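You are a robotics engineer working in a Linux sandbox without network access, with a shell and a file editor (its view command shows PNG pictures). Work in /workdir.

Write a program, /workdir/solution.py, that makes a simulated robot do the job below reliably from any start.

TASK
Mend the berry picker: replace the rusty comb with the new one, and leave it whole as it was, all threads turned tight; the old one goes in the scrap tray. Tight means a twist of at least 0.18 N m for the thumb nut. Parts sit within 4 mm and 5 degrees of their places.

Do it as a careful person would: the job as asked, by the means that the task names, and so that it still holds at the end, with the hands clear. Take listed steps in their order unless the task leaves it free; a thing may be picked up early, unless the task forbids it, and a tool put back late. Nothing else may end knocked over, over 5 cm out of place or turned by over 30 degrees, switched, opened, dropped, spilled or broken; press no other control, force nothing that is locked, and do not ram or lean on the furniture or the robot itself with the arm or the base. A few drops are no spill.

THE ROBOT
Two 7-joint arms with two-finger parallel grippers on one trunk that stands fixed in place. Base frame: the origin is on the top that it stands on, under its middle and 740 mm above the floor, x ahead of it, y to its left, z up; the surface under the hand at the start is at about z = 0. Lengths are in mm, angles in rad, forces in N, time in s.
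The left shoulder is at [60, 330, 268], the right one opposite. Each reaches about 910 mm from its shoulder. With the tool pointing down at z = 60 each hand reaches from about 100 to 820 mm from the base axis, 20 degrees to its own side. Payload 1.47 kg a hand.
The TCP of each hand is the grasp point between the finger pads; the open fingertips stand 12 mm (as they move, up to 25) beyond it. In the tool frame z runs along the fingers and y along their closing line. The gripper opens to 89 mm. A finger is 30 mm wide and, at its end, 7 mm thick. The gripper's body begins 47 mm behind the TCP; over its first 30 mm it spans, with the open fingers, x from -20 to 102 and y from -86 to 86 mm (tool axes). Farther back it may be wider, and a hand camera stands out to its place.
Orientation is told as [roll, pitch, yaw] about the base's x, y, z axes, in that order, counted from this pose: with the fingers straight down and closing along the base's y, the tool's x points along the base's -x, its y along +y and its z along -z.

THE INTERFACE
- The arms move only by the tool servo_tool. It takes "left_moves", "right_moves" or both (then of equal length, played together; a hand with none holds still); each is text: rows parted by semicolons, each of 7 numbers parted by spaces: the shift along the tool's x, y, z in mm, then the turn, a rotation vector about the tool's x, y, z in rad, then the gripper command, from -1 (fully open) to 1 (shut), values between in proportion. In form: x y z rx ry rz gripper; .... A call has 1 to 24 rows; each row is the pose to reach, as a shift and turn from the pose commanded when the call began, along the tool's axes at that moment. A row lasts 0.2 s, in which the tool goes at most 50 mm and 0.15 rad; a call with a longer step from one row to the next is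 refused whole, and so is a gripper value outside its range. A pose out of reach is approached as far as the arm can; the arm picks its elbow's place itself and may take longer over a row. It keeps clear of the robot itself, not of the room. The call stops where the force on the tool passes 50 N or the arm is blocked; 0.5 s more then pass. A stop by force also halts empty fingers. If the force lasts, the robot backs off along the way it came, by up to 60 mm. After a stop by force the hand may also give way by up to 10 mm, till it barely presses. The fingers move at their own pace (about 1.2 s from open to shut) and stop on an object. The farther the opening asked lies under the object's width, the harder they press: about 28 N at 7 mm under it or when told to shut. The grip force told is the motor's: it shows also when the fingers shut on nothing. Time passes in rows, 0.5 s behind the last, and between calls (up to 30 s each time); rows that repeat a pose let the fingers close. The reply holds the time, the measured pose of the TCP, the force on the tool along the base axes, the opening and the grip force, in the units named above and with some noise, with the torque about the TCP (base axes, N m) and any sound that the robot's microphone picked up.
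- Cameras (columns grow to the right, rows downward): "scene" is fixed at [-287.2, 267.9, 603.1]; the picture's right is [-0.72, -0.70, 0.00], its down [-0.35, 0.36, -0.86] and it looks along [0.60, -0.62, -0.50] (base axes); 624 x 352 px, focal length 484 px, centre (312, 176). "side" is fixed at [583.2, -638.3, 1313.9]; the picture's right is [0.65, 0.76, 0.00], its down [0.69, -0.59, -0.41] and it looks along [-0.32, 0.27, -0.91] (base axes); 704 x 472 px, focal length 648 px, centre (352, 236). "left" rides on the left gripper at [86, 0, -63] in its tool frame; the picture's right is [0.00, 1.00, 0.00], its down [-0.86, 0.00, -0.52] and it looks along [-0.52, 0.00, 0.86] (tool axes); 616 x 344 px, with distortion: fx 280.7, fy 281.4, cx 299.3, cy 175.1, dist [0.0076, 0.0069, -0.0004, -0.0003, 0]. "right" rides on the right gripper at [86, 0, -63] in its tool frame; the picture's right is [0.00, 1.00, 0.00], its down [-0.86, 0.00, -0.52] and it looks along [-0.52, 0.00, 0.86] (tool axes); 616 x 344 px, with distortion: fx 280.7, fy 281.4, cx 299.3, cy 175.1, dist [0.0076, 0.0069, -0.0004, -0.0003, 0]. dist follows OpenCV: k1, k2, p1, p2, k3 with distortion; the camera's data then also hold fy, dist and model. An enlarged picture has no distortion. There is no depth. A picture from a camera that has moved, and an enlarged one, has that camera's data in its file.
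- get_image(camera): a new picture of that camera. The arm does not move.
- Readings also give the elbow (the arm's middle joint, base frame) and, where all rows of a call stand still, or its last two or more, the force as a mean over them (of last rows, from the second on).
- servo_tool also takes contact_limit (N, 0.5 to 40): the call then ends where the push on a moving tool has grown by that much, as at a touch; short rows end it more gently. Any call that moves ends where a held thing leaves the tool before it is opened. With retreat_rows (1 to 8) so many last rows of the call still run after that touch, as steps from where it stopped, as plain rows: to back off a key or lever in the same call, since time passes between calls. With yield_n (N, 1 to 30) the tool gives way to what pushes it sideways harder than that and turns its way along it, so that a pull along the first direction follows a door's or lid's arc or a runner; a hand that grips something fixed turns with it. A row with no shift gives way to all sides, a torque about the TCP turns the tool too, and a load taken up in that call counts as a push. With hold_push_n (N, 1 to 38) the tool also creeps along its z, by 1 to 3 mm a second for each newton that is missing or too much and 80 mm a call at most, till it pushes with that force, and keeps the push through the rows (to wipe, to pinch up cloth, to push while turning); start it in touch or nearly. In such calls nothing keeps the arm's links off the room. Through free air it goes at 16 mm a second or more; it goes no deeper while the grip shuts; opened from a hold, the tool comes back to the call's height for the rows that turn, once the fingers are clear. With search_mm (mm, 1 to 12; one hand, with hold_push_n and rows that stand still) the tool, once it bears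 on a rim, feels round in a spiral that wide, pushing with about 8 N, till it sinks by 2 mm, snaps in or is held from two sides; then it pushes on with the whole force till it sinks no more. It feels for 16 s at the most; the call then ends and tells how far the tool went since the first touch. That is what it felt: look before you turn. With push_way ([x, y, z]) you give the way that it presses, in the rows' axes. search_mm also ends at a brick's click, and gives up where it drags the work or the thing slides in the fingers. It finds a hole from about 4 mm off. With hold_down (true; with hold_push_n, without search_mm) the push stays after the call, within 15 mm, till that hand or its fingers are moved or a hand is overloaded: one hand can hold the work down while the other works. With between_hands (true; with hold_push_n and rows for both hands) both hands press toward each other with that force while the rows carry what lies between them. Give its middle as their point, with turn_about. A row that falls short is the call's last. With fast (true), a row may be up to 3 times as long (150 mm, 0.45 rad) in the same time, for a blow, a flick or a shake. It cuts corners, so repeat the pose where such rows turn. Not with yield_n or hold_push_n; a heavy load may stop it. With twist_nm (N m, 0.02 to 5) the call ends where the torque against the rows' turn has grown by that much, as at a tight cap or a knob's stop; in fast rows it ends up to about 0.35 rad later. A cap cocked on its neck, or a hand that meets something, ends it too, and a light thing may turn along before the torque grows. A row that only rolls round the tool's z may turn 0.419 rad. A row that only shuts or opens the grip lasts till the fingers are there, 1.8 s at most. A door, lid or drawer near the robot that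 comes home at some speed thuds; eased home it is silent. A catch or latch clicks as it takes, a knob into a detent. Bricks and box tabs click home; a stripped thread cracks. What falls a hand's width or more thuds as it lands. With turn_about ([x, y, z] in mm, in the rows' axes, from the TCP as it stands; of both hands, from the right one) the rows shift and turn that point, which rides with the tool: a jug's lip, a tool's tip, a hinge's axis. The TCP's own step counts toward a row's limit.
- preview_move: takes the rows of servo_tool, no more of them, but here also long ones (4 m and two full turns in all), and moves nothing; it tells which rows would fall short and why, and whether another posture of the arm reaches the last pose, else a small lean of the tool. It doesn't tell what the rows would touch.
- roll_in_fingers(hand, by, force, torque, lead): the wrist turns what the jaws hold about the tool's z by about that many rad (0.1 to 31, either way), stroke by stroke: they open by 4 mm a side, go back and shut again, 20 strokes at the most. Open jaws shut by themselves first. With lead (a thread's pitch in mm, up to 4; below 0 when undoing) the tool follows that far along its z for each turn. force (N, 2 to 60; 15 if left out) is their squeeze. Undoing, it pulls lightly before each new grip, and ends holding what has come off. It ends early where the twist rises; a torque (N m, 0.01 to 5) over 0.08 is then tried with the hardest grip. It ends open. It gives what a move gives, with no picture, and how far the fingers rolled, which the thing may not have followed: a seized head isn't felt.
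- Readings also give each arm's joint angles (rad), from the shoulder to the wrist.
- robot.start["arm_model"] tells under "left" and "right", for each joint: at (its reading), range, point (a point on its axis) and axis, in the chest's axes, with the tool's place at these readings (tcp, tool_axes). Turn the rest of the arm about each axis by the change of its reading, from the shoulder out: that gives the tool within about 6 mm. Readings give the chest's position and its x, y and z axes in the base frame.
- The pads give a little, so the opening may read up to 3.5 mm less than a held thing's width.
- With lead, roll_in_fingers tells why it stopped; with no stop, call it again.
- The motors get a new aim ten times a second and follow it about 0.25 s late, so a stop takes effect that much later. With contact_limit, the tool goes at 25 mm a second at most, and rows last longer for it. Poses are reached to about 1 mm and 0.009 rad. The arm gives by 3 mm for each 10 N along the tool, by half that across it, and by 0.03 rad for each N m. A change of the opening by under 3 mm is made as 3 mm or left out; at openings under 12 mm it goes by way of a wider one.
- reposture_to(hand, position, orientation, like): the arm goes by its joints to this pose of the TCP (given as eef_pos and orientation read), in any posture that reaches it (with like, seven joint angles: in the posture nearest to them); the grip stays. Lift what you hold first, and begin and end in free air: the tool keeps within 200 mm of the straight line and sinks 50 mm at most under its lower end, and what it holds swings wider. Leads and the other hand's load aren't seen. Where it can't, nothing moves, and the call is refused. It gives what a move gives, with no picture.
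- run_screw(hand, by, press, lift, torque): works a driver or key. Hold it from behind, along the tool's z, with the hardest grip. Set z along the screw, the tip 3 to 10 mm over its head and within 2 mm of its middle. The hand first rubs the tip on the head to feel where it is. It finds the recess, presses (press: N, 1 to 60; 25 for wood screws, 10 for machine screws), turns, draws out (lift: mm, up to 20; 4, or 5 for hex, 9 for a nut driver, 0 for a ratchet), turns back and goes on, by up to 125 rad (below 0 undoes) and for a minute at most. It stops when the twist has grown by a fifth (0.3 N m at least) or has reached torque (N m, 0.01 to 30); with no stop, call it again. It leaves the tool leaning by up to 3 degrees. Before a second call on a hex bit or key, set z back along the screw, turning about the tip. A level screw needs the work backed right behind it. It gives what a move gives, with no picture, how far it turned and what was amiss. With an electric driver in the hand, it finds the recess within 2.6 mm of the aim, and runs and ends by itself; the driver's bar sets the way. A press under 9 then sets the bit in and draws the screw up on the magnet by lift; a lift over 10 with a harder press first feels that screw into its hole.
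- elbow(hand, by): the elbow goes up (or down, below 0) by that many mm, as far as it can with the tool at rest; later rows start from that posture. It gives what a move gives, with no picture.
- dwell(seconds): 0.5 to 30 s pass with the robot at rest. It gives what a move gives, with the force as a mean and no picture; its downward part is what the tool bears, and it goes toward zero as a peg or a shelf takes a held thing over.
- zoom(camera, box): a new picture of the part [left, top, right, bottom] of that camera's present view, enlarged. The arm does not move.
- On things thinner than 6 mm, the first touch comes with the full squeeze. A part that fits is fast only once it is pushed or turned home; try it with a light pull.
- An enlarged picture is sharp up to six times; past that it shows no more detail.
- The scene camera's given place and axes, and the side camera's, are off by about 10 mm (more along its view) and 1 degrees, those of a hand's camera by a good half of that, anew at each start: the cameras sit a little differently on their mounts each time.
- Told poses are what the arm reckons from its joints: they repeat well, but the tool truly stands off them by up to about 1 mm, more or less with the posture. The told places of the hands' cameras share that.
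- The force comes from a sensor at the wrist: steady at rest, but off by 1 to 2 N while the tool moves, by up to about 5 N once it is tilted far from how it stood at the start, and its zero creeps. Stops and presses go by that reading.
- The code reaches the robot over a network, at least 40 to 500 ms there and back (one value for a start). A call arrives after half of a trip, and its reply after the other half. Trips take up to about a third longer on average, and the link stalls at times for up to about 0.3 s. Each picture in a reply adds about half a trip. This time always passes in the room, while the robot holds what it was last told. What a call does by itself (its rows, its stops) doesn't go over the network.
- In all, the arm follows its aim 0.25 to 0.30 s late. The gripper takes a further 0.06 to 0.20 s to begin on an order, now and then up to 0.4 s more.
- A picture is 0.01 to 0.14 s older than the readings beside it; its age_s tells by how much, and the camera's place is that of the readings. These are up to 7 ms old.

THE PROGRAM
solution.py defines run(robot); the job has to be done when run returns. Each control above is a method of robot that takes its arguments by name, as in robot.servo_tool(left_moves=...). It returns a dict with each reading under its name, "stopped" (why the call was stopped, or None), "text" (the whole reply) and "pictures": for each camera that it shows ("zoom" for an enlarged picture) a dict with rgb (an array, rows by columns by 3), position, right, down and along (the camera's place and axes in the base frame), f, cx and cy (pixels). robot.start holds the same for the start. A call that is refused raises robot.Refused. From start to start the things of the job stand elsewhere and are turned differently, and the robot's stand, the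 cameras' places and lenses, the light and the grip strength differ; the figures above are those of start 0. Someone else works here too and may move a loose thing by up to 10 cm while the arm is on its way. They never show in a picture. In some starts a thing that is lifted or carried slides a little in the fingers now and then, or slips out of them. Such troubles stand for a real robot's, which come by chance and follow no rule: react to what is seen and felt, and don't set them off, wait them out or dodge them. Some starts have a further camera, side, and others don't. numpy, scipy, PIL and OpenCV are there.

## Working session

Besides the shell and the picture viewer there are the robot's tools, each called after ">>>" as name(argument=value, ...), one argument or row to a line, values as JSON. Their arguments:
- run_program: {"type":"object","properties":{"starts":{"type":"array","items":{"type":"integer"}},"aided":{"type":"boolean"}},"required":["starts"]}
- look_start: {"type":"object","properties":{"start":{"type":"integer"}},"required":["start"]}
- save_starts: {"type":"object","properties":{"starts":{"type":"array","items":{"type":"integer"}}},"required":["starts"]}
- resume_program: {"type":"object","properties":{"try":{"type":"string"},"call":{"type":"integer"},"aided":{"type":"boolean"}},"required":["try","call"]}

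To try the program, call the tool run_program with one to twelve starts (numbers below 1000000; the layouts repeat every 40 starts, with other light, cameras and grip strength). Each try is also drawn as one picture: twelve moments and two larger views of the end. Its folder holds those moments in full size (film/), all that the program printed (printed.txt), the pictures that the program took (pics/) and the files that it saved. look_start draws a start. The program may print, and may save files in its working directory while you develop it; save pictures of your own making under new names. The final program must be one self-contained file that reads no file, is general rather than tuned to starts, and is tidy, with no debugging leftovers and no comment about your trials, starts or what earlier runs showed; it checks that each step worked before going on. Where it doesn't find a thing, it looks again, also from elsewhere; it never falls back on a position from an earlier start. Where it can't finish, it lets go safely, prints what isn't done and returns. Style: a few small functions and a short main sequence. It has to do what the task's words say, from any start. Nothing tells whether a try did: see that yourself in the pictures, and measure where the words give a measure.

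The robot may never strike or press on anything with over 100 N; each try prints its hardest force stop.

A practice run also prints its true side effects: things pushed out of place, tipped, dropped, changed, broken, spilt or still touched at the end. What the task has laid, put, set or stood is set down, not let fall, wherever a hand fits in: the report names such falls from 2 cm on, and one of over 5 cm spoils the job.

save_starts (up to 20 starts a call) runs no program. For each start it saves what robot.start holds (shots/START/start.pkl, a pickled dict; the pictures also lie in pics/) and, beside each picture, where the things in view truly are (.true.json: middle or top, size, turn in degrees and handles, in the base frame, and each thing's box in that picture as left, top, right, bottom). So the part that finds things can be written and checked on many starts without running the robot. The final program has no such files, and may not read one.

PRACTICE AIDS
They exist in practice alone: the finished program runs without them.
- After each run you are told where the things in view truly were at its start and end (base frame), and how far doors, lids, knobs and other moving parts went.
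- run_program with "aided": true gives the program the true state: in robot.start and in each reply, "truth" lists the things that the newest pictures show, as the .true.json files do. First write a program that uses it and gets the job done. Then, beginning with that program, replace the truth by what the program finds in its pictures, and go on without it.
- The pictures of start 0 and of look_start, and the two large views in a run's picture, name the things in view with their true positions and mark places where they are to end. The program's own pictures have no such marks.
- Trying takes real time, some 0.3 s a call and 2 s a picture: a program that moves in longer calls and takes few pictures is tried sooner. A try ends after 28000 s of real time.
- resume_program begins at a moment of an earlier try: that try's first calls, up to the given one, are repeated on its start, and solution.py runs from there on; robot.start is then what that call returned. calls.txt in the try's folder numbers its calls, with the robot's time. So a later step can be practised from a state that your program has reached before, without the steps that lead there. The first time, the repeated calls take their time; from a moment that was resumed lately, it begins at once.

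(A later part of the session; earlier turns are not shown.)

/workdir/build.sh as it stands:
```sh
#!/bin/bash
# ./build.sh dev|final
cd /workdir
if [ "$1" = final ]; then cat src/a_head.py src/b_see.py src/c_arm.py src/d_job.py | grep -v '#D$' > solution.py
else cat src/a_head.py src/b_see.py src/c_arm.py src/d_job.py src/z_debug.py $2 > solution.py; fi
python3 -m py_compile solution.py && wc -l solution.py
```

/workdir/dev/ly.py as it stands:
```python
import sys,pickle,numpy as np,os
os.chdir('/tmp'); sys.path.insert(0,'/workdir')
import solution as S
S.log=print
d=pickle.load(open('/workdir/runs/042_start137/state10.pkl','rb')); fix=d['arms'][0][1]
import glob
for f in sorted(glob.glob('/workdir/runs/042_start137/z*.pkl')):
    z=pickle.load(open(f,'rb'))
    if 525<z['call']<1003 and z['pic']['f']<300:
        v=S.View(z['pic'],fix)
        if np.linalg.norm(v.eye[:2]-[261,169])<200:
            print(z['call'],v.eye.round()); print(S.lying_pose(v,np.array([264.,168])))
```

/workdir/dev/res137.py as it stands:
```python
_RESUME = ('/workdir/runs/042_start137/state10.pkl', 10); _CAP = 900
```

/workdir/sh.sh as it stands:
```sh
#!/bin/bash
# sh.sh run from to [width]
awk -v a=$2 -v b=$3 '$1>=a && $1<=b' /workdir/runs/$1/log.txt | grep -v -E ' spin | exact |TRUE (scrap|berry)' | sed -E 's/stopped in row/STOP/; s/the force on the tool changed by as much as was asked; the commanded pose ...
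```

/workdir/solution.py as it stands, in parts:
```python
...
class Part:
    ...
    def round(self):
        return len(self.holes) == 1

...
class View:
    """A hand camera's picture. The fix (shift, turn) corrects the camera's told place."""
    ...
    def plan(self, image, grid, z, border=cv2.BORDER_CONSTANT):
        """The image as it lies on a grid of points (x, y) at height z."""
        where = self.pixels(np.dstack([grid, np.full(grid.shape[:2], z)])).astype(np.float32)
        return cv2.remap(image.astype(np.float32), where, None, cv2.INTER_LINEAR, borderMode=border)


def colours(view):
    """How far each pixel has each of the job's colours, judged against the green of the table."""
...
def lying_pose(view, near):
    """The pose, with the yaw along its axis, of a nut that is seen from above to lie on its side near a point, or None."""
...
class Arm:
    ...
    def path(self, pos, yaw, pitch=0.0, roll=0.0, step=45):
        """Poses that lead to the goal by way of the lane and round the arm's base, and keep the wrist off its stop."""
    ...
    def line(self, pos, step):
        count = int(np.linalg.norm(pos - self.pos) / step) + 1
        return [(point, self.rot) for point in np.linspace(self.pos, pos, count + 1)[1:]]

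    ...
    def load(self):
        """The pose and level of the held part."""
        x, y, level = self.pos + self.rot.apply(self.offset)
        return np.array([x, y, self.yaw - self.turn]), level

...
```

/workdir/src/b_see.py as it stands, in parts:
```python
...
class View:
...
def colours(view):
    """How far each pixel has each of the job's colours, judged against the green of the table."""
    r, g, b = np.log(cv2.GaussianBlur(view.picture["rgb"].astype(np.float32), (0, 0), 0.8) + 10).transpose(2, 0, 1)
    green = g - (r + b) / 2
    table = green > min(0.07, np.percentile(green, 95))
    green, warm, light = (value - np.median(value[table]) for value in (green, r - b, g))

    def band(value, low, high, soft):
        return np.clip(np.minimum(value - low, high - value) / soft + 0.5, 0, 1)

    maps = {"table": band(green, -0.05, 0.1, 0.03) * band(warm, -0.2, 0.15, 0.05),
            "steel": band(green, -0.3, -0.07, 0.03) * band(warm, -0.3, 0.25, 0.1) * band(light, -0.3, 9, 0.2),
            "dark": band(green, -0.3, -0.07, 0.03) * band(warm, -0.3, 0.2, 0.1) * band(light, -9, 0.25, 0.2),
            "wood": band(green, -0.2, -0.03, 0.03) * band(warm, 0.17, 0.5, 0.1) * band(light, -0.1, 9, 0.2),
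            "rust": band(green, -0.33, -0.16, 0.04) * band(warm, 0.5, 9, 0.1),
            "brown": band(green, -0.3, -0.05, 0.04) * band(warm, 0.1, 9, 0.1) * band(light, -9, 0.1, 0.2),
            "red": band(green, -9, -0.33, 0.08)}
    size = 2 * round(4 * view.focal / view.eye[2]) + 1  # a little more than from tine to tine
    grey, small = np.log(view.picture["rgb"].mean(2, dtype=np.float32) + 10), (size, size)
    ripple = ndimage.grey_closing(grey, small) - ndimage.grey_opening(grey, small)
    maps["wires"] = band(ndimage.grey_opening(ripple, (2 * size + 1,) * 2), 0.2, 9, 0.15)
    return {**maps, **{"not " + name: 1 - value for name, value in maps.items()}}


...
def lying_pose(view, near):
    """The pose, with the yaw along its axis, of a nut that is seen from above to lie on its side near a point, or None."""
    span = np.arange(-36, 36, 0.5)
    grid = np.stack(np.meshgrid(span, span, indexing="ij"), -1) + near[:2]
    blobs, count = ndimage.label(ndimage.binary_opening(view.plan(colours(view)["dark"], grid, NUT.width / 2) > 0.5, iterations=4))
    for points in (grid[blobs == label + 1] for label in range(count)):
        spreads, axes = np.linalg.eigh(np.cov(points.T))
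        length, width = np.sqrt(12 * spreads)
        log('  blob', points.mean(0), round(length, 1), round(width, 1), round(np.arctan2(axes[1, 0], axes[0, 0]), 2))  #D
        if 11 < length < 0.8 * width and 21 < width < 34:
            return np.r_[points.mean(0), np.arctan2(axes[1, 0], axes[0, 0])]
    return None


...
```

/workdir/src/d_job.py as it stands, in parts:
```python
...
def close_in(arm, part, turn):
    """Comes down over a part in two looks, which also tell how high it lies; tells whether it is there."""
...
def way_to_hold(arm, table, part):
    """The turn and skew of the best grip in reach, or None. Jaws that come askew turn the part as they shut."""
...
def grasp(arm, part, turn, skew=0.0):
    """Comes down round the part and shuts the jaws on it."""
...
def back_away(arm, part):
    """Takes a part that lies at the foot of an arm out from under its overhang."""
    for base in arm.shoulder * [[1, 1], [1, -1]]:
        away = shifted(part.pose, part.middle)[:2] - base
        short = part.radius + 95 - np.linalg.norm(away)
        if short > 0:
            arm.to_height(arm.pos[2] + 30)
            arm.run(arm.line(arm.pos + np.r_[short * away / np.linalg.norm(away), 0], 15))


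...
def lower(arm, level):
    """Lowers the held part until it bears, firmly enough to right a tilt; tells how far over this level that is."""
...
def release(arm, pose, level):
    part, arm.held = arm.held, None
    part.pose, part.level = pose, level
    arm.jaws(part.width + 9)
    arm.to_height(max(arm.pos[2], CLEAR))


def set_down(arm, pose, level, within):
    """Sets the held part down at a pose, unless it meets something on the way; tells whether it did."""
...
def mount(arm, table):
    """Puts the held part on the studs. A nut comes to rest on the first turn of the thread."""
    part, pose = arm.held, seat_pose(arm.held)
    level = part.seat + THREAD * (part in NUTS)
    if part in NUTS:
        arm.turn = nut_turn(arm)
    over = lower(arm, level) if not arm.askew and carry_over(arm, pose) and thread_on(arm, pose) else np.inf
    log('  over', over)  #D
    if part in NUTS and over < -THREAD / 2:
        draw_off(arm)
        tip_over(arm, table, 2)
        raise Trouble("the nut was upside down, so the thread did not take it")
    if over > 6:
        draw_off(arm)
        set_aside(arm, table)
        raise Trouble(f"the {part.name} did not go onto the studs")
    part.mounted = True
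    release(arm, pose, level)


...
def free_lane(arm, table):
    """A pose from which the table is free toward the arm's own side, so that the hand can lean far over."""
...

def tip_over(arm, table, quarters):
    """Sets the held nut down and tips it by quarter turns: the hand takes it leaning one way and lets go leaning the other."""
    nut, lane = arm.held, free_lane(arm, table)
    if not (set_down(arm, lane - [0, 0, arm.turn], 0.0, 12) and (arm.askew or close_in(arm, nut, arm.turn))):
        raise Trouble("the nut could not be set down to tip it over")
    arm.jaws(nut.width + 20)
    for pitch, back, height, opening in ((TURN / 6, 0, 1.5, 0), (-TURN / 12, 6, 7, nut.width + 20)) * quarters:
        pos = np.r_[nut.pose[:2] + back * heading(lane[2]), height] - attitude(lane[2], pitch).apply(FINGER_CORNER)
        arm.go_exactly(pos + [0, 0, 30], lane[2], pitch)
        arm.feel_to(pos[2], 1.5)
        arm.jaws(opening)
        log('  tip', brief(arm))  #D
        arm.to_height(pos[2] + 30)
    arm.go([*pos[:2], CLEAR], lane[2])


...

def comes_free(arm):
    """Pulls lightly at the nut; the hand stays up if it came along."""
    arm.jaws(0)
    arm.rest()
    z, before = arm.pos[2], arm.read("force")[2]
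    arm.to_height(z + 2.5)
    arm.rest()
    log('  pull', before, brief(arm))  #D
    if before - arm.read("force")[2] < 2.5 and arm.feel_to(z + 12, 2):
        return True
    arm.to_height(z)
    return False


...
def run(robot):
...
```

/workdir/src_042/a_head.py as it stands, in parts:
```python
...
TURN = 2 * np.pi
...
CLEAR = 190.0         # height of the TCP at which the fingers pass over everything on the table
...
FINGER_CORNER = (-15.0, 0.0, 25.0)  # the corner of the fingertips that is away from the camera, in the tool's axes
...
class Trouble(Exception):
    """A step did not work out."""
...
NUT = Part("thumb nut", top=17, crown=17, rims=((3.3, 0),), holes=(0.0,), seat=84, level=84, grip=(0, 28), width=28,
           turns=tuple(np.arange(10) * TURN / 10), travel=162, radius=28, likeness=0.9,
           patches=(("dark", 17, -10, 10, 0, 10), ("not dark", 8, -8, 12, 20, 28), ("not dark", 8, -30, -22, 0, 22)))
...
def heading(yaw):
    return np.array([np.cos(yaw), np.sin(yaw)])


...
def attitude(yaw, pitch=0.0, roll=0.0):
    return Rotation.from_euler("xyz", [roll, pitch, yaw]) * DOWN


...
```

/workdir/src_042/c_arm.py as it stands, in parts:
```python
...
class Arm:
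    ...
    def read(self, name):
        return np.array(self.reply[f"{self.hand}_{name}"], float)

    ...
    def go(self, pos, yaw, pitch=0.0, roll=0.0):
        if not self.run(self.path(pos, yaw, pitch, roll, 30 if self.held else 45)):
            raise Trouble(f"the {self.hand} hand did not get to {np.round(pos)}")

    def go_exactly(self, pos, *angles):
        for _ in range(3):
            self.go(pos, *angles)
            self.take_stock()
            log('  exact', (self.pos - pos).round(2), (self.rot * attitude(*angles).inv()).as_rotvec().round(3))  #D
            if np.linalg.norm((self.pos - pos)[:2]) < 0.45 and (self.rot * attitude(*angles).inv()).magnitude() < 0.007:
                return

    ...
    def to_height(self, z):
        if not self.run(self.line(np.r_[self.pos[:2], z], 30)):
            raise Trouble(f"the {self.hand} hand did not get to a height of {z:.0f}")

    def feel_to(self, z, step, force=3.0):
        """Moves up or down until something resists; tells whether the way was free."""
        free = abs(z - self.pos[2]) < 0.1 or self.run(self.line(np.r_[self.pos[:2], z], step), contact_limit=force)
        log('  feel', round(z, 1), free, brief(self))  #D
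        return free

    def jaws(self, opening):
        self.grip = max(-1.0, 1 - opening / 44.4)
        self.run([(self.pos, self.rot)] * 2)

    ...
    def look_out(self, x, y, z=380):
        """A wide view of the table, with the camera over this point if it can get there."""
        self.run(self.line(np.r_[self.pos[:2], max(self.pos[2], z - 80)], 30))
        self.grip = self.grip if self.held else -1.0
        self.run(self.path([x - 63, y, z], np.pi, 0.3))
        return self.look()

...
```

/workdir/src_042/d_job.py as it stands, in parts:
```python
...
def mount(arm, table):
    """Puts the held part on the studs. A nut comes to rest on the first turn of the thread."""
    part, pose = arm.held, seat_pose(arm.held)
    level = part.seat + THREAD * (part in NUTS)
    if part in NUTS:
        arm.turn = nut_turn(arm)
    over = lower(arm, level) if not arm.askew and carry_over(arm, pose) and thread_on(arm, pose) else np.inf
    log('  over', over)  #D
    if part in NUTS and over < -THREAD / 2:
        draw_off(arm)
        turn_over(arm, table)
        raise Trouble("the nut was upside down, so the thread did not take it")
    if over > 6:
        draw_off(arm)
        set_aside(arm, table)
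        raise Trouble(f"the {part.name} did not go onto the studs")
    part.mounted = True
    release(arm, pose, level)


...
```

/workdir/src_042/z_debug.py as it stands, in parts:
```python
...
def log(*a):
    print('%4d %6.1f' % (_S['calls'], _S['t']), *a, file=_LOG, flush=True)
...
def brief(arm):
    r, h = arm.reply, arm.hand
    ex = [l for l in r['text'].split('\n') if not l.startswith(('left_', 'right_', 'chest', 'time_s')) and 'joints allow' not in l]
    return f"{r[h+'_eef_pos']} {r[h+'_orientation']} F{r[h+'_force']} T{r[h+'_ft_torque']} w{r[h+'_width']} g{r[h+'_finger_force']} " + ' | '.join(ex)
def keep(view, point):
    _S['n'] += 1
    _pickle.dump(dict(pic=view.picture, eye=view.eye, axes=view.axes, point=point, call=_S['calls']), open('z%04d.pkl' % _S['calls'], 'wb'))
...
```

```bash
cd /workdir; ./sh.sh 043_start137 500 720 190 | grep -v -E 'preview|TRUE (picker|new|rusty)' | head -90
```

```text
 501 1058.1 TRUE thumb nut (261.0 169.0 13.0) 71.0 90
 501 1058.1 TRUE thumb nut (170.0 -146.0 92.0) 171.0 0
 502 1059.2 == 10 fit
 506 1063.1 holes studs 0.59 [[0.79 0.4] [0.44 0.26]] [[-1.12 0.75] [-1.25 1.12]] 92.38
 507 1063.1 way thumb nut 3.77 0
 509 1070.6 feel 190.0 True [303.4 219.6 188.0] [-0.003 -0.009 -1.616] F[-0.3 0.3 0.3] w48.5 g0.1 
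 511 1071.7 holes thumb nut 0.45 [[0.19 0.16]] None None
 520 1081.5 lookout thumb nut [(0.95 [117.0 21.0 3.67] 0.0) (0.93 [264.0 168.0 3.67] 0.0) (0.91 [120.0 405.0 2.62] 0.0) (0.88 [447.0 -27.0 0.0] 0.0)]
 521 1081.5 way thumb nut 4.4 0
 523 1087.3 feel 190.0 True [116.9 19.9 189.6] [-0.002 0.002 1.782] F[-0.3 0.1 0.4] w48.5 g0.1 
 525 1088.4 holes thumb nut 0.45 [[0.11 0.11]] None None
 531 1094.5 way thumb nut 0.0 0
 533 1098.9 feel 190.0 True [263.8 170.1 189.0] [0.0 -0.007 -2.614] F[-0.3 0.0 0.2] w48.5 g0.0 
 535 1100.1 holes thumb nut 0.45 [[0.26 0.23]] None None
 540 1105.1 blob [263.5 168.22] 16.1 25.1 2.77
 541 1105.1 way thumb nut 3.14 0
 551 1123.9 feel 28.0 True [263.5 168.5 28.2] [0.003 0.0 -0.363] F[-0.3 0.4 0.4] w43.5 g0.1 
 552 1125.6 TRUE thumb nut (261.0 169.0 14.0) 70.0 90
 552 1125.6 grasp thumb nut [263.6 168.5 28.2] [0.002 0.0 -0.363] F[-0.2 0.1 0.3] w26.9 g27.9 
 553 1127.5 TRUE thumb nut (261.0 170.0 176.0) 70.0 90
 556 1129.8 holes thumb nut 0.67 [[0.67 0.23]] [[-11.88 4.38]] 0.0
 556 1129.8 in hand thumb nut [[12.65 -0.13 0.03]] [263.1 169.2 190.4] [-0.004 0.002 -0.363] F[-0.5 0.3 0.0] w26.9 g27.7 
 556 1129.8 lane [372. 111.] 80.61017305526642
 557 1133.9 TRUE thumb nut (372.0 121.0 178.0) -180.0 90
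 558 1135.1 TRUE thumb nut (372.0 121.0 178.0) -180.0 89
 560 1136.2 holes thumb nut 0.70 [[0.7 0.27]] [[0.5 0.38]] 0.0
 560 1136.2 in hand thumb nut [[-0.38 -0.5 -0.0]] [372.1 123.0 190.1] [-0.003 0.005 1.566] F[-0.2 0.1 0.1] w26.9 g27.9 
 561 1142.0 TRUE thumb nut (372.0 122.0 84.0) -180.0 89
 562 1145.7 TRUE thumb nut (372.0 122.0 26.0) -180.0 89
 562 1145.7 feel 38.0 True [371.8 124.3 38.1] [-0.003 0.005 1.565] F[-0.2 0.0 0.4] w26.9 g27.5 
 563 1149.3 TRUE thumb nut (372.0 122.0 13.0) -180.0 89
 563 1149.3 stop left [372.1 124.1 26.3] [-0.003 0.005 1.565] F[-0.1 0.4 0.8] w26.9 g28.6 STOP 14 (left hand): 
 564 1150.4 feel 22.0 False [372.0 124.1 26.3] [-0.003 0.005 1.565] F[0.1 0.5 0.8] w26.9 g28.0 
 565 1151.9 TRUE thumb nut (372.0 122.0 13.0) 180.0 90
 567 1154.8 feel 190.0 True [372.2 110.4 189.9] [0.002 -0.009 1.574] F[-0.2 0.2 0.4] w36.7 g0.0 
 569 1155.9 holes thumb nut 0.45 [[0.3 0.26]] None None
 570 1157.0 TROUBLE the nut could not be set down to tip it over [372.1 110.5 189.8] [0.002 -0.007 1.574] F[-0.1 0.2 0.3] w36.7 g0.0 
 576 1164.9 on studs thumb nut [(0.97 [1.07 -92.84 2.6]) (0.95 [-139.93 147.16 2.6]) (0.93 [16.07 -290.84 4.7]) (0.9 [-97.93 15.16 2.6])]
 580 1170.2 holes studs 0.60 [[0.78 0.38] [0.46 0.27]] [[0.0 -0.12] [0.0 0.0]] 92.12
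 581 1170.2 way thumb nut 5.65 0
 583 1177.3 feel 190.0 True [371.9 111.5 190.0] [0.0 -0.003 -2.19] F[-0.2 0.3 0.1] w48.5 g0.0 
 585 1178.5 holes thumb nut 0.45 [[0.31 0.23]] None None
 590 1184.2 blob [369.37 122.75] 15.9 19.0 -1.79
 594 1187.6 lookout thumb nut [(0.96 [186.0 300.0 2.62] 0.0) (0.95 [186.0 -90.0 3.67] 0.0) (0.94 [93.0 -243.0 3.67] 0.0) (0.93 [462.0 -30.0 5.76] 0.0)]
 609 1187.6 way thumb nut 4.4 0
 611 1195.3 feel 190.0 True [185.1 -90.0 190.6] [0.005 -0.003 1.775] F[-0.1 0.1 0.2] w48.5 g0.1 
 613 1196.5 holes thumb nut 0.45 [[0.25 0.25]] None None
 631 1202.6 lookout thumb nut [(0.96 [198.0 288.0 2.62] 25.0) (0.96 [213.0 273.0 2.62] 50.0) (0.94 [201.0 -75.0 3.67] 25.0) (0.96 [225.0 261.0 2.62] 75.0)]
 645 1202.6 way thumb nut -1.03 0
 648 1216.2 feel 190.0 True [211.3 273.3 190.4] [-0.003 -0.002 1.592] F[-0.3 0.2 0.4] w48.5 g0.0 
 650 1217.3 holes thumb nut 0.45 [[0.15 0.15]] None None
 652 1218.5 way thumb nut 1.88 0
 655 1225.6 feel 190.0 True [200.0 -75.0 190.5] [0.0 -0.004 -0.735] F[-0.3 0.1 0.2] w48.5 g0.1 
 657 1226.8 holes thumb nut 0.45 [[0.41 0.27]] None None
 659 1227.9 way thumb nut -1.03 0
 662 1235.0 feel 213.0 True [226.1 260.9 213.8] [0.007 0.002 1.576] F[-0.1 0.0 0.1] w48.5 g0.0 
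 664 1236.2 holes thumb nut 0.45 [[0.2 0.19]] None None
 669 1243.1 lookout thumb nut [(0.96 [114.0 48.0 3.67] 0.0) (0.95 [456.0 -30.0 5.76] 0.0) (0.94 [372.0 123.0 4.19] 0.0) (0.85 [111.0 345.0 2.62] 0.0)]
 670 1243.1 way thumb nut 4.4 0
 672 1249.5 feel 190.0 True [114.3 48.6 189.4] [-0.003 -0.007 1.784] F[-0.4 0.0 0.4] w48.5 g0.0 
 674 1250.6 holes thumb nut 0.45 [[0.14 0.11]] None None
 680 1256.8 way thumb nut 0.0 0
 682 1262.0 feel 190.0 True [372.6 123.5 190.6] [0.002 0.002 -2.095] F[-0.3 -0.1 0.2] w48.5 g0.0 
 684 1263.1 holes thumb nut 0.45 [[0.27 0.23]] None None
 689 1268.7 blob [369.76 122.7 ] 15.3 19.0 -1.81
 693 1272.5 lookout thumb nut [(0.96 [120.0 -222.0 4.19] 0.0) (0.96 [33.0 33.0 3.14] 0.0) (0.94 [516.0 -204.0 5.76] 0.0) (0.93 [462.0 -30.0 5.76] 0.0)]
```

```bash
cd /workdir; cat > dev/ly2.py <<'E'
import sys,pickle,numpy as np,os,cv2
os.chdir('/tmp'); sys.path.insert(0,'/workdir')
import solution as S
S.log=print
d=pickle.load(open('/workdir/runs/042_start137/state10.pkl','rb')); fix=d['arms'][0][1]
rows=[]
for c,near in ((540,(263,168)),(590,(372,122)),(689,(372,122))):
    z=pickle.load(open('/workdir/runs/043_start137/z%04d.pkl'%c,'rb')); v=S.View(z['pic'],fix); near=np.array(near,float)
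    span=np.arange(-36,36,.25); g=np.stack(np.meshgrid(span,span,indexing='ij'),-1)+near
    m=S.colours(v); print(c,v.eye.round(),S.lying_pose(v,near))
    T=[np.clip(v.plan(v.picture['rgb'],g,14)[...,::-1]*1.6,0,255)]+[np.dstack([v.plan(m[k],g,14)*255]*3) for k in('dark','not table','steel')]
    rows.append(np.hstack(T))
cv2.imwrite('/workdir/dev/m.png',np.vstack(rows))
E
python3 dev/ly2.py
```

```text
  blob [263.5  168.22] 16.1 25.1 2.77
540 [264. 169. 286.] [263.5  168.22   2.77]
  blob [369.37 122.75] 15.9 19.0 -1.79
590 [372. 111. 286.] None
  blob [369.76 122.7 ] 15.3 19.0 -1.81
689 [372. 124. 286.] None[ WARN:0@0.423] global loadsave.cpp:1063 imwrite_ Unsupported depth image for selected encoder is fallbacked to CV_8U.
```

View /workdir/dev/m.png

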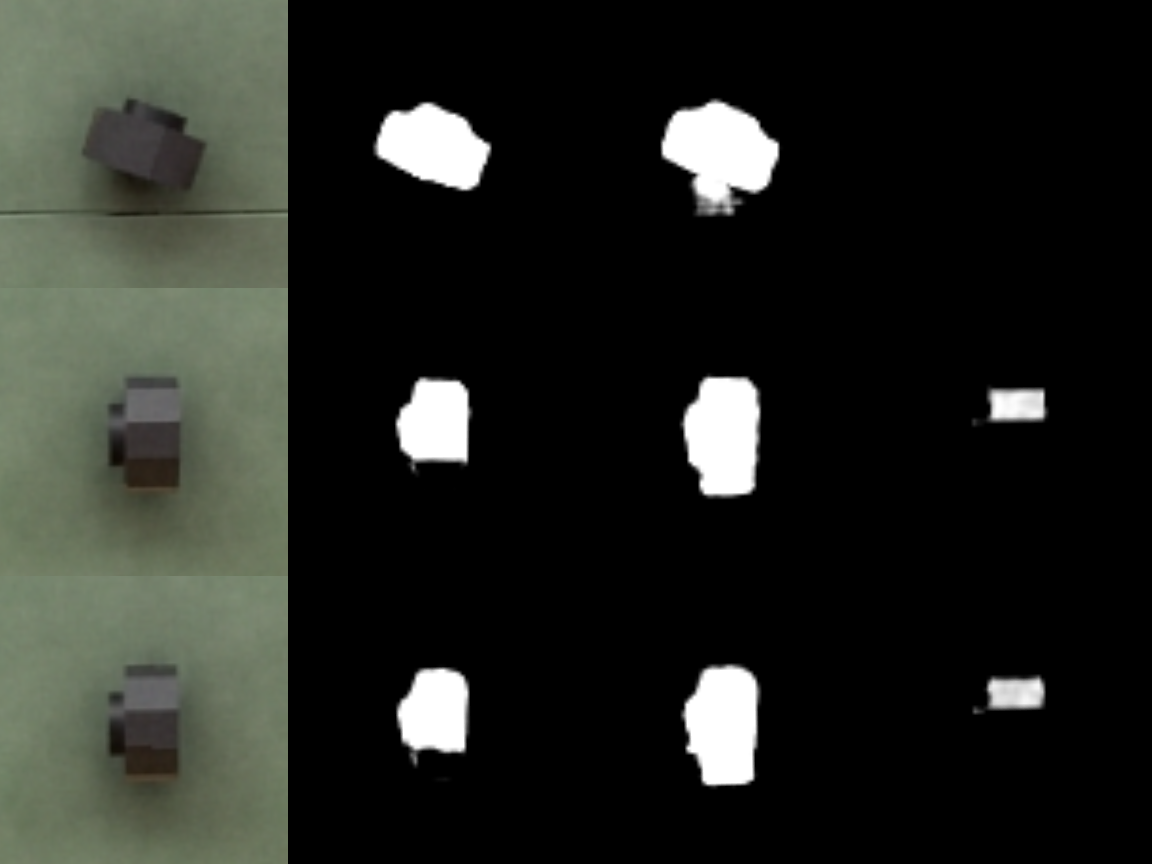

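```bash
cd /workdir; python3 - <<'E'
p='src/b_see.py'; s=open(p).read()
s=s.replace('''            "red": band(green, -9, -0.33, 0.08)}''','''            "red": band(green, -9, -0.33, 0.08),
            "green": band(green, -0.08, 9, 0.03)}''')
s=s.replace('''    blobs, count = ndimage.label(ndimage.binary_opening(view.plan(colours(view)["dark"], grid, NUT.width / 2) > 0.5, iterations=4))
''','''    outline = view.plan(colours(view)["not green"], grid, NUT.width / 2) > 0.5
    blobs, count = ndimage.label(ndimage.binary_opening(outline, iterations=4))
''')
open(p,'w').write(s)
p='src/d_job.py'; s=open(p).read()
a=s.index('def tip_over'); b=s.index('def comes_free')
s=s[:a]+'''def tip_over(arm, nut, yaw, quarters):
    """Tips a nut by quarter turns: it is taken with the hand leaning one way, and let go leaning the other."""
    arm.jaws(nut.width + 20)
    for pitch, back, height, opening in ((TURN / 6, 0, 1.5, 0), (-TURN / 12, 6, 7, nut.width + 20)) * quarters:
        pos = np.r_[nut.pose[:2] + back * heading(yaw), height] - attitude(yaw, pitch).apply(FINGER_CORNER)
        arm.go_exactly(pos + [0, 0, 30], yaw, pitch)
        arm.feel_to(pos[2], 1.5)
        arm.jaws(opening)
        log('  tip', brief(arm))  #D
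        arm.to_height(pos[2] + 30)
    arm.go([*pos[:2], CLEAR], yaw)


def turn_over(arm, table):
    """Sets the held nut down and turns it the other way up."""
    nut, lane = arm.held, free_lane(arm, table)
    if not (set_down(arm, lane - [0, 0, arm.turn], 0.0, 12) and close_in(arm, nut, arm.turn)):
        raise Trouble("the nut could not be set down to turn it over")
    tip_over(arm, nut, lane[2], 2)


def stand_up(arm, table, nut):
    """Looks whether the nut lies on its side, and if so tips it onto a face; tells whether it did."""
    view = arm.look_out(*nut.pose[:2], CLEAR + 20)
    keep(view, np.r_[nut.pose[:2], 0])  #D
    pose = lying_pose(view, nut.pose)
    way = pose is not None and way_to_hold(arm, table, replace(nut, pose=pose, turns=(0.0, TURN / 2)))
    if not way:
        return False
    nut.pose = pose
    grasp(arm, nut, *way)
    lane = free_lane(arm, table)
    arm.to_height(CLEAR)
    arm.go([*lane[:2], CLEAR], lane[2])
    lower(arm, 0)
    release(arm, lane, 0.0)
    tip_over(arm, nut, lane[2], 1)
    return True


'''+s[b:]
s=s.replace("tip_over(arm, table, 2)","turn_over(arm, table)")
open(p,'w').write(s)
E
./build.sh dev dev/res137.py; sed -i "s/'not table','steel'/'not table','not green'/" dev/ly2.py; python3 dev/ly2.py 2>/dev/null; python3 dev/ly.py | grep -v '^\['
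```

```text
1304 solution.py
  blob [263.52 168.27] 15.6 24.6 2.77
540 [264. 169. 286.] [263.52 168.27   2.77]
  blob [371.8  122.94] 15.2 23.4 -1.58
590 [372. 111. 286.] [371.8  122.94  -1.58]
  blob [371.78 122.71] 14.7 22.4 -1.66
689 [372. 124. 286.] [371.78 122.71  -1.66]
545 [264.  58. 366.]
  blob [263.04 168.73] 15.3 24.3 2.85
584 [264.  58. 366.]
  blob [263.04 168.73] 15.3 24.3 2.85
622 [389. 150. 457.]
  blob [262.24 167.41] 16.0 22.6 2.75
665 [387. 300. 456.]
  blob [263.69 166.9 ] 15.3 24.8 2.67
812 [319. 151. 455.]
  blob [263.53 167.89] 15.7 23.4 2.66
844 [320. 301. 455.]
  blob [264.6  167.54] 15.0 25.0 2.7
888 [322.   0. 455.]
  blob [261.97 168.24] 16.1 24.7 2.92
1002 [264.  59. 365.]
  blob [262.97 168.06] 15.8 25.1 2.89
```

```bash
cd /workdir; sed -i 's/and 21 < width < 34/and 20 < width < 34/' src/b_see.py; sed -i 's/_CAP = 900/_CAP = 800/' dev/res137.py; ./build.sh dev dev/res137.py
```

```text
1304 solution.py
```

>>> resume_program(
  try="042_start137",
  call=525,
  aided=true,
)

```text
start 137: the program ran to its end; ended at 1453 s after 196 calls; force stops 0; side effects: none; picture: runs/044_start137/film.png
truly, at the start (base frame, mm): new comb middle [195.0, -277.0, 7.0], turned -20.0 degrees; picker hood middle [215.0, -100.0, 51.0], turned -90.0 degrees; picker handle middle [217.0, -100.0, 106.0], turned -90.0 degrees; thumb nut middle [170.0, -54.0, 92.0], turned -90.0 degrees; thumb nut middle [170.0, -146.0, 92.0], turned -90.0 degrees; rusty comb middle [128.0, -100.0, 19.0], turned -90.0 degrees; scrap tray top [152.0, -534.0, 4.0], turned -59.0 degrees; picker leaflet middle [512.0, -239.0, 133.0], turned -93.0 degrees; berry punnet middle [570.0, 200.0, 35.0], turned -90.0 degrees; picker sole middle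 [215.0, -100.0, 49.0], turned -90.0 degrees; berry punnet middle [570.0, -700.0, 35.0], turned -90.0 degrees; scrap tray middle [152.0, -534.0, 11.0], turned -59.0 degrees
truly, at the end (base frame, mm): new comb middle [128.0, -102.0, 19.0], turned -89.0 degrees; picker hood middle [215.0, -100.0, 51.0], turned -90.0 degrees; picker handle middle [218.0, -100.0, 106.0], turned -90.0 degrees; thumb nut middle [170.0, -54.0, 92.0], turned 28.0 degrees; thumb nut middle [171.0, -146.0, 92.0], turned 171.0 degrees; rusty comb middle [152.0, -527.0, 11.0], turned -150.0 degrees; scrap tray top [152.0, -534.0, 4.0], turned -59.0 degrees; picker sole middle [215.0, -100.0, 49.0], turned -89.0 degrees; picker leaflet middle [512.0, -239.0, 133.0], turned -93.0 degrees
The picker is mended.
```

```bash
cd /workdir; ./sh.sh 044_start137 535 700 150 | grep -E 'TRUE thumb|TROUBLE|tip|blob|over|roll' | head -50
```

```text
 540 1104.8 blob [263.38 167.97] 15.9 24.7 2.78
 548 1121.4 TRUE thumb nut (261.0 169.0 14.0) 70.0 90
 549 1123.3 TRUE thumb nut (261.0 169.0 176.0) 70.0 90
 550 1127.0 TRUE thumb nut (372.0 108.0 175.0) -179.0 90
 551 1132.6 TRUE thumb nut (372.0 109.0 82.0) -179.0 90
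 552 1136.3 TRUE thumb nut (371.0 109.0 24.0) -180.0 90
 553 1139.5 TRUE thumb nut (371.0 108.0 14.0) -180.0 90
 555 1142.1 TRUE thumb nut (372.0 108.0 13.0) -180.0 90
 561 1155.5 TRUE thumb nut (372.0 108.0 14.0) -179.0 90
 561 1155.5 tip [371.7 124.6 27.4] [0.004 1.042 1.571] F[-0.2 0.2 0.2] w26.9 g28.4 
 562 1156.6 TRUE thumb nut (372.0 108.0 43.0) -179.0 90
 563 1159.7 TRUE thumb nut (372.0 106.0 35.0) -158.0 1
 564 1160.8 TRUE thumb nut (371.0 106.0 34.0) -158.0 1
 565 1161.8 TRUE thumb nut (372.0 105.0 35.0) -159.0 1
 566 1162.9 TRUE thumb nut (372.0 105.0 34.0) -159.0 1
 567 1167.1 TRUE thumb nut (372.0 105.0 13.0) -159.0 1
 569 1169.8 TRUE thumb nut (371.0 104.0 9.0) -154.0 0
 569 1169.8 tip [371.6 91.0 29.4] [0.0 -0.524 1.567] F[-0.4 0.1 0.4] w47.9 g0.1 
 571 1172.4 TROUBLE the nut lay on its side [372.0 92.0 190.0] [-0.002 0.005 1.571] F[-0.2 0.1 0.2] w47.9 g0.1 
 593 1204.3 TRUE thumb nut (350.0 146.0 9.0) -153.0 0
 594 1205.4 TRUE thumb nut (343.0 159.0 9.0) -153.0 0
 596 1210.5 TROUBLE the jaws did not shut squarely on the thumb nut [372.6 103.0 27.8] [0.0 0.002 -2.197] F[-0.3 0.0 0.1] w0.0 g22.8 
 637 1266.0 TRUE thumb nut (344.0 158.0 9.0) -154.0 1
 638 1267.9 TRUE thumb nut (344.0 158.0 171.0) -154.0 1
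 639 1269.0 TRUE thumb nut (343.0 158.0 171.0) -154.0 1
 642 1275.0 TRUE thumb nut (171.0 -54.0 170.0) 75.0 1
 646 1278.7 TRUE thumb nut (170.0 -54.0 114.0) 75.0 1
 647 1279.6 TRUE thumb nut (169.0 -54.0 108.0) 75.0 1
 648 1280.7 TRUE thumb nut (170.0 -54.0 109.0) 75.0 1
 651 1283.7 TRUE thumb nut (168.0 -54.0 108.0) 75.0 1
 653 1287.3 TRUE thumb nut (169.0 -53.0 100.0) 75.0 1
 654 1289.0 TRUE thumb nut (169.0 -54.0 98.0) 74.0 0
 655 1290.2 over -0.001334157114882828
 672 1312.8 TRUE thumb nut (170.0 -53.0 98.0) 74.0 0
 672 1312.8 TRUE thumb nut (170.0 -145.0 92.0) 171.0 0
 673 1320.8 TRUE thumb nut (170.0 -53.0 98.0) -110.0 0
 674 1329.1 TRUE thumb nut (170.0 -53.0 97.0) 52.0 0
 675 1338.6 TRUE thumb nut (170.0 -54.0 97.0) -155.0 0
 676 1347.1 TRUE thumb nut (170.0 -54.0 96.0) 2.0 0
 677 1356.2 TRUE thumb nut (170.0 -54.0 96.0) 156.0 0
 678 1364.9 TRUE thumb nut (170.0 -53.0 95.0) -42.0 0
 679 1373.5 TRUE thumb nut (170.0 -53.0 95.0) 128.0 0
 680 1382.2 TRUE thumb nut (170.0 -53.0 94.0) -71.0 0
 681 1390.3 TRUE thumb nut (170.0 -54.0 94.0) 105.0 0
 682 1398.8 TRUE thumb nut (170.0 -53.0 93.0) -95.0 0
 683 1407.1 TRUE thumb nut (170.0 -53.0 92.0) 60.0 0
 683 1407.1 TRUE thumb nut (170.0 -145.0 92.0) 170.0 0
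 687 1425.1 TRUE thumb nut (170.0 -53.0 92.0) 35.0 0
 687 1425.1 roll [170.6 -54.2 112.2] [0.0 0.002 1.555] F[-0.3 0.3 0.1] w42.3 g0.1 fingers rolled: 0.14 | strokes: 2 | stopped: the twist at the wrist 
 691 1442.5 TRUE thumb nut (170.0 -54.0 92.0) 28.0 0
```

```bash
cd /workdir; ./build.sh final; grep -n -E 'log\(|keep\(|#D|brief' solution.py; awk 'length>130 {print FNR": "length}' solution.py; python3 -m pyflakes solution.py 2>&1 | head; for s in 154 177 194 140 123; do echo $s $(grep -c TROUBLE runs/042_start$s/log.txt) $(grep -c ' slide ' runs/042_start$s/log.txt) $(grep -E 'TROUBLE' runs/042_start$s/log.txt | cut -c1-90); done
```

```text
1185 solution.py
155:    r, g, b = np.log(cv2.GaussianBlur(view.picture["rgb"].astype(np.float32), (0, 0), 0.8) + 10).transpose(2, 0, 1)
172:    grey, small = np.log(view.picture["rgb"].mean(2, dtype=np.float32) + 10), (size, size)
python3.13: No module named pyflakes
154 1 0 333 794.7 TROUBLE the new comb did not go onto the studs [206.9, -268.1, 189.9] [0.005
177 1 0 276 600.4 TROUBLE the rusty comb has slipped out [171.9, -101.2, 151.2] [0.0, 0.0, -1.
194 2 0 329 717.7 TROUBLE the new comb did not go onto the studs [206.2, -267.6, 189.1] [0.0, 594 1207.1 TROUBLE the left hand did not get to [169. -51. 190.] [227.8, 53.5, 190.5] [
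140 0 4
123 2 4 451 819.7 TROUBLE the right hand did not get to a height of 192 [322.7, -339.6, 185.7] 540 942.2 TROUBLE the right hand did not get to [311. 297. 190.] [315.3, -215.5, 189.9
```

```bash
cd /workdir; ./sh.sh 042_start154 273 350 170 | grep -v -E 'preview|TRUE (picker [hl]|thumb|rusty)' | head -80
```

```text
 276 688.1 lookout tray [(0.97 [159.0 -495.0 0.26])]
 276 688.1 == 6 fit
 283 707.8 way new comb 1.57 0
 287 714.9 holes studs 0.47 [[0.5 0.26] [0.44 0.21]] [[0.38 -0.25] [-0.5 0.0]] 92.26
 289 714.9 way new comb 1.57 0
 291 724.1 feel 190.0 True [180.0 -275.4 189.5] [-0.007 -0.003 -2.229] F[-0.5 0.2 0.1] w52.4 g0.0 
 294 725.6 holes new comb 0.79 [[0.82 0.29] [0.76 0.25]] [[5.62 0.62] [3.38 2.5]] 91.93
 294 725.6 rise new comb 0.0 -0.0
 296 733.8 feel 81.0 True [184.8 -275.2 81.0] [0.004 0.004 -2.253] F[-0.3 0.0 0.1] w52.4 g0.1 
 299 735.3 holes new comb 0.76 [[0.81 0.18] [0.72 0.21]] [[-0.38 0.38] [-0.25 0.5]] 91.82
 299 735.3 rise new comb 0.0 -0.0
 308 752.5 feel 31.0 True [184.4 -273.7 30.6] [-0.002 0.002 -2.253] F[-0.4 -0.1 0.3] w47.6 g0.0 
 309 754.5 TRUE new comb (217.0 -299.0 7.0) 51.0 0
 309 754.5 grasp new comb [184.4 -273.6 30.8] [-0.002 0.002 -2.253] F[-0.2 0.5 0.2] w31.9 g28.1 
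 310 756.0 TRUE new comb (216.0 -297.0 32.0) 51.0 4
 311 757.4 TRUE new comb (240.0 -296.0 37.0) 51.0 6
 312 759.4 TRUE new comb (239.0 -295.0 127.0) 51.0 6
 316 762.3 holes new comb 0.42 [[0.5 0.48] [0.5 0.39]] None None
 316 762.3 ASKEW new comb
 317 765.4 TRUE new comb (239.0 -295.0 173.0) 51.0 6
 317 765.4 over inf
 322 769.6 holes new comb 0.42 [[0.5 0.2] [0.51 0.37]] None None
 322 769.6 ASKEW new comb
 323 772.2 TRUE new comb (240.0 -295.0 173.0) 51.0 6
 324 773.7 TRUE new comb (239.0 -295.0 172.0) 51.0 6
 327 775.1 holes new comb 0.42 [[0.5 0.46] [0.5 0.38]] None None
 327 775.1 ASKEW new comb
 328 782.2 TRUE new comb (240.0 -295.0 77.0) 51.0 6
 329 786.2 TRUE new comb (239.0 -295.0 18.0) 51.0 6
 329 786.2 feel 41.0 True [206.6 -268.9 41.4] [0.005 0.0 -2.253] F[-0.2 -0.1 -1.2] w31.9 g28.2 
 330 789.4 TRUE new comb (239.0 -295.0 11.0) 51.0 4
 330 789.4 stop left [206.6 -269.1 35.3] [0.003 -0.005 -2.26] F[-0.4 0.1 -0.9] w31.9 g27.8 STOP 11 (left hand): 
 331 790.9 TRUE new comb (239.0 -295.0 12.0) 51.0 4
 331 790.9 feel 25.0 False [206.9 -269.2 35.8] [0.005 0.003 -2.259] F[-0.2 -0.2 -1.1] w31.9 g27.6 
 332 792.4 TRUE new comb (240.0 -295.0 7.0) 51.0 0
 333 794.7 TROUBLE the new comb did not go onto the studs [206.9 -268.1 189.9] [0.005 0.003 -2.259] F[-0.4 0.0 0.0] w41.7 g0.0 
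 339 803.1 on studs new comb [(0.97 [33.98 -165.64 2.47])]
 341 803.1 way new comb 1.57 0
 345 815.1 holes studs 0.48 [[0.51 0.28] [0.45 0.19]] [[-0.38 0.12] [-0.38 0.38]] 92.25
 347 815.1 way new comb 1.57 0
 349 824.3 feel 190.0 True [206.3 -268.3 190.1] [0.0 0.0 -2.259] F[-0.3 -0.2 0.0] w52.1 g0.1 
```

```bash
cd /workdir; ./sh.sh 042_start194 285 330 170 | grep -v -E 'preview|TRUE (picker [hl]|thumb|rusty)' | head -50; echo; ./sh.sh 042_start177 300 380 170 | grep -E 'TRUE new|in hand|ASKEW|way|==' | head -30
```

```text
 286 651.2 feel 81.0 True [185.0 -271.8 80.6] [-0.002 0.002 -2.259] F[0.1 0.7 0.7] w52.5 g0.0 
 289 652.5 holes new comb 0.73 [[0.78 0.16] [0.69 0.18]] [[0.38 -0.38] [0.88 0.0]] 91.39
 289 652.5 rise new comb 0.0 -0.0
 298 666.1 feel 31.0 True [184.7 -272.3 31.5] [-0.003 0.003 -2.258] F[-0.1 0.5 0.7] w47.5 g0.0 
 299 667.9 TRUE new comb (216.0 -299.0 7.0) 50.0 0
 299 667.9 grasp new comb [184.7 -272.3 31.8] [-0.003 0.003 -2.258] F[-0.1 1.3 1.8] w32.0 g28.4 
 300 669.1 TRUE new comb (216.0 -296.0 33.0) 51.0 4
 301 671.0 TRUE new comb (238.0 -294.0 36.0) 50.0 5
 302 673.4 TRUE new comb (238.0 -295.0 127.0) 50.0 5
 303 674.6 TRUE new comb (238.0 -294.0 127.0) 50.0 5
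 306 675.9 holes new comb 0.42 [[0.52 0.18] [0.47 0.34]] None None
 307 678.0 TRUE new comb (304.0 -291.0 127.0) 56.0 5
 308 682.4 TRUE new comb (228.0 -272.0 126.0) -85.0 5
 309 684.5 TRUE new comb (127.0 -98.0 126.0) -90.0 5
 313 687.0 holes new comb 0.42 [[0.48 0.21] [0.4 0.32]] None None
 313 687.0 ASKEW new comb
 313 687.0 over inf
 314 689.0 TRUE new comb (127.0 -98.0 172.0) -90.0 5
 315 690.3 TRUE new comb (126.0 -98.0 171.0) -90.0 5
 316 691.5 TRUE new comb (126.0 -98.0 172.0) -90.0 5
 318 691.5 holes new comb 0.42 [[0.46 0.46] [0.39 0.32]] None None
 318 691.5 ASKEW new comb
 319 696.9 TRUE new comb (239.0 -294.0 172.0) 50.0 5
 323 699.4 holes new comb 0.42 [[0.5 0.17] [0.5 0.35]] None None
 324 705.8 TRUE new comb (238.0 -294.0 77.0) 50.0 5
 325 709.6 TRUE new comb (238.0 -294.0 17.0) 50.0 5
 325 709.6 feel 41.0 True [207.1 -266.8 40.9] [0.006 -0.002 -2.258] F[0.2 0.5 -0.4] w32.0 g27.9 
 326 712.9 TRUE new comb (238.0 -294.0 8.0) 50.0 1
 326 712.9 stop left [207.3 -267.3 33.2] [-0.002 -0.005 -2.26] F[0.2 0.3 -0.4] w32.0 g27.9 STOP 13 (left hand): 
 327 714.2 TRUE new comb (238.0 -294.0 9.0) 50.0 1
 327 714.2 feel 25.0 False [207.2 -266.4 33.8] [0.0 -0.007 -2.26] F[0.2 0.2 -0.6] w32.0 g27.9 
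 328 715.7 TRUE new comb (238.0 -294.0 7.0) 50.0 0
 329 717.7 TROUBLE the new comb did not go onto the studs [206.2 -267.6 189.1] [0.0 -0.004 -2.26] F[0.6 0.4 0.4] w41.5 g0.1 

 311 676.4 in hand rusty comb [[0.48 -0.36 -0.75] [0.48 -0.12 -0.75]] [169.8 -100.1 151.0] [-0.003 0.005 -1.571] F[0.2 0.2 -2.4] w32.4 g27.8 
 317 684.5 in hand rusty comb [[0.8 0.04 -0.75] [0.8 -0.02 -0.75]] [166.6 -565.4 151.2] [0.002 -0.005 -2.62] F[0.5 0.6 -2.7] w32.4 g27.7 
 327 704.4 == 6 fit
 333 722.2 way new comb 1.57 0
 338 728.1 way new comb 1.57 0
 354 753.2 TRUE new comb (194.0 -279.0 7.0) -20.0 0
 355 754.3 TRUE new comb (194.0 -278.0 35.0) -20.0 1
 356 755.6 TRUE new comb (230.0 -264.0 36.0) -20.0 1
 357 757.1 TRUE new comb (230.0 -264.0 126.0) -20.0 1
 361 759.5 in hand new comb [[-0.84 0.94 0.25] [-0.72 0.65 0.25]] [245.2 -225.1 150.7] [0.003 -0.002 2.787] F[-0.4 0.0 -1.7] w32.0 g27.5 
 362 761.2 TRUE new comb (256.0 -265.0 127.0) -18.0 2
 363 763.7 TRUE new comb (229.0 -230.0 126.0) -84.0 2
 364 765.6 TRUE new comb (130.0 -100.0 127.0) -90.0 2
 365 766.8 TRUE new comb (131.0 -100.0 127.0) -90.0 2
 368 768.0 in hand new comb [[0.01 -0.86 0.5] [0.05 -0.73 0.5]] [172.2 -99.9 151.4] [0.002 0.002 1.576] F[-0.4 0.1 -1.9] w32.0 g27.6 
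 369 769.6 TRUE new comb (129.0 -101.0 113.0) -90.0 2
 370 770.5 TRUE new comb (129.0 -100.0 107.0) -90.0 2
 371 771.7 TRUE new comb (129.0 -100.0 108.0) -90.0 2
 372 774.2 TRUE new comb (130.0 -100.0 99.0) -90.0 2
 373 778.6 TRUE new comb (130.0 -100.0 29.0) -90.0 2
 374 782.0 TRUE new comb (130.0 -100.0 19.0) -90.0 1
 376 784.5 TRUE new comb (129.0 -100.0 16.0) -90.0 6
 377 786.2 == 7 fit
 378 786.2 way hood 0.0 0
```

```bash
cd /workdir; python3 - <<'E'
p='src/d_job.py'; s=open(p).read()
old='''            arm.to_height(arm.pos[2] + 30)
            arm.run(arm.line(arm.pos + np.r_[short'''
assert old in s
s=s.replace(old,old.replace('+ 30)','+ 15)'))
open(p,'w').write(s)
E
./build.sh final; python3 - <<'E'
import ast,re,collections
src=open('/workdir/solution.py').read(); t=ast.parse(src)
names=[n.name for n in ast.walk(t) if isinstance(n,(ast.FunctionDef,ast.ClassDef))]+[x.id for n in t.body if isinstance(n,ast.Assign) for x in n.targets if isinstance(x,ast.Name)]
print('unused:',[n for n in names if len(re.findall(r'\b'+n+r'\b',src))<2])
import builtins
defined=set(names)|set(dir(builtins))|{a.arg for n in ast.walk(t) if isinstance(n,ast.arguments) for a in n.args+n.kwonlyargs+[x for x in (n.vararg,n.kwarg) if x]}|{n.id for n in ast.walk(t) if isinstance(n,ast.Name) and isinstance(n.ctx,ast.Store)}|{(a.asname or a.name) for n in ast.walk(t) if isinstance(n,(ast.Import,ast.ImportFrom)) for a in n.names}|{n.name for n in ast.walk(t) if isinstance(n,ast.ExceptHandler)}
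print('undefined:',{n.id for n in ast.walk(t) if isinstance(n,ast.Name)}-defined)
print('long:',[i+1 for i,l in enumerate(src.split('\n')) if len(l)>130], 'open(' in src, 'truth' in src)
E
diff runs/040_start212/solution.py solution.py | grep '^>' | cut -c3- | head -130
```

```text
1185 solution.py
unused: []
undefined: set()
long: [] False False
            "red": band(green, -9, -0.33, 0.08),
            "green": band(green, -0.08, 9, 0.03)}
def lying_pose(view, near):
    """The pose, with the yaw along its axis, of a nut that is seen from above to lie on its side near a point, or None."""
    span = np.arange(-36, 36, 0.5)
    grid = np.stack(np.meshgrid(span, span, indexing="ij"), -1) + near[:2]
    outline = view.plan(colours(view)["not green"], grid, NUT.width / 2) > 0.5
    blobs, count = ndimage.label(ndimage.binary_opening(outline, iterations=4))
    for points in (grid[blobs == label + 1] for label in range(count)):
        spreads, axes = np.linalg.eigh(np.cov(points.T))
        length, width = np.sqrt(12 * spreads)
        if 11 < length < 0.8 * width and 20 < width < 34:
            return np.r_[points.mean(0), np.arctan2(axes[1, 0], axes[0, 0])]
    return None


    sightings = []
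    for lowest, above, window, doubt in ((CLEAR, 110, 14, 5), (0, 50, 9, 2.5)):
        z = max(lowest, part.level + part.grip[1] + above)
        rise = max(rise_of(sightings), -part.level)
        if abs(rise) > doubt:
            sightings = [(eye, raised(eye, holes, rise)) for eye, holes in sightings]
            part.pose, part.level = pose_between(sightings[-1][1], part.pose[2]), part.level + rise
    def free_at(self, point):
        return self.room[tuple(np.clip((point - GRID[0, 0]) / CELL, 0, np.array(GRID.shape[:2]) - 1).astype(int))]

        return min([self.free_at(point)] + [max(np.linalg.norm(point - spot) - radius, 0) for spot, radius in self.taken])
    if part.round and pos[0] > LANE + 130 and table.free_at(pos[:2]) < 10:
        return None  # a dark spot on one of the things that stand at the far side
    arm.jaws(0)
            if part in NUTS and not part.perched and stand_up(arm, table, part):
                raise Trouble("the nut lay on its side")
def back_away(arm, part):
    """Takes a part that lies at the foot of an arm out from under its overhang."""
    for base in arm.shoulder * [[1, 1], [1, -1]]:
        away = shifted(part.pose, part.middle)[:2] - base
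        short = part.radius + 95 - np.linalg.norm(away)
        if short > 0:
            arm.to_height(arm.pos[2] + 15)
            arm.run(arm.line(arm.pos + np.r_[short * away / np.linalg.norm(away), 0], 15))


        back_away(arm, part)
def tip_over(arm, nut, yaw, quarters):
    """Tips a nut by quarter turns: it is taken with the hand leaning one way, and let go leaning the other."""
    for pitch, back, height, opening in ((TURN / 6, 0, 1.5, 0), (-TURN / 12, 6, 7, nut.width + 20)) * quarters:
        pos = np.r_[nut.pose[:2] + back * heading(yaw), height] - attitude(yaw, pitch).apply(FINGER_CORNER)
        arm.go_exactly(pos + [0, 0, 30], yaw, pitch)
    arm.go([*pos[:2], CLEAR], yaw)


def turn_over(arm, table):
    """Sets the held nut down and turns it the other way up."""
    nut, lane = arm.held, free_lane(arm, table)
    if not (set_down(arm, lane - [0, 0, arm.turn], 0.0, 12) and close_in(arm, nut, arm.turn)):
        raise Trouble("the nut could not be set down to turn it over")
    tip_over(arm, nut, lane[2], 2)


def stand_up(arm, table, nut):
    """Looks whether the nut lies on its side, and if so tips it onto a face; tells whether it did."""
    view = arm.look_out(*nut.pose[:2], CLEAR + 20)
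    pose = lying_pose(view, nut.pose)
    way = pose is not None and way_to_hold(arm, table, replace(nut, pose=pose, turns=(0.0, TURN / 2)))
    if not way:
        return False
    nut.pose = pose
    grasp(arm, nut, *way)
    lane = free_lane(arm, table)
    arm.to_height(CLEAR)
    arm.go([*lane[:2], CLEAR], lane[2])
    lower(arm, 0)
    release(arm, lane, 0.0)
    tip_over(arm, nut, lane[2], 1)
    return True
def short_of(goal, pose, way):
    """How far a pose falls short of the goal along a heading."""
    return (goal - pose)[:2] @ heading(way)


    sideways, forward = pose[2] + TURN / 4, pose[2] + TURN / 2
    for way, nod in ((sideways, NOD), (forward, 0.0)):
        for _ in range(2):
            push = short_of(pose, arm.load()[0], way) + 10
            arm.run(arm.line(arm.pos + np.r_[push * heading(way), 0], 1.5), contact_limit=3.5)
            if short_of(pose, arm.load()[0], way) < 2:
                break
    return lower(arm, 0) < 4 and short_of(pose, arm.load()[0], forward) < 3
    misses = np.linalg.norm(picker.rim_points() - picker.rim_points(picker.spot), axis=1)
    if not seated or picker.level or misses.max() > 6 or short_of(picker.spot, picker.pose, picker.spot[2] + TURN / 2) > 2.5:
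```

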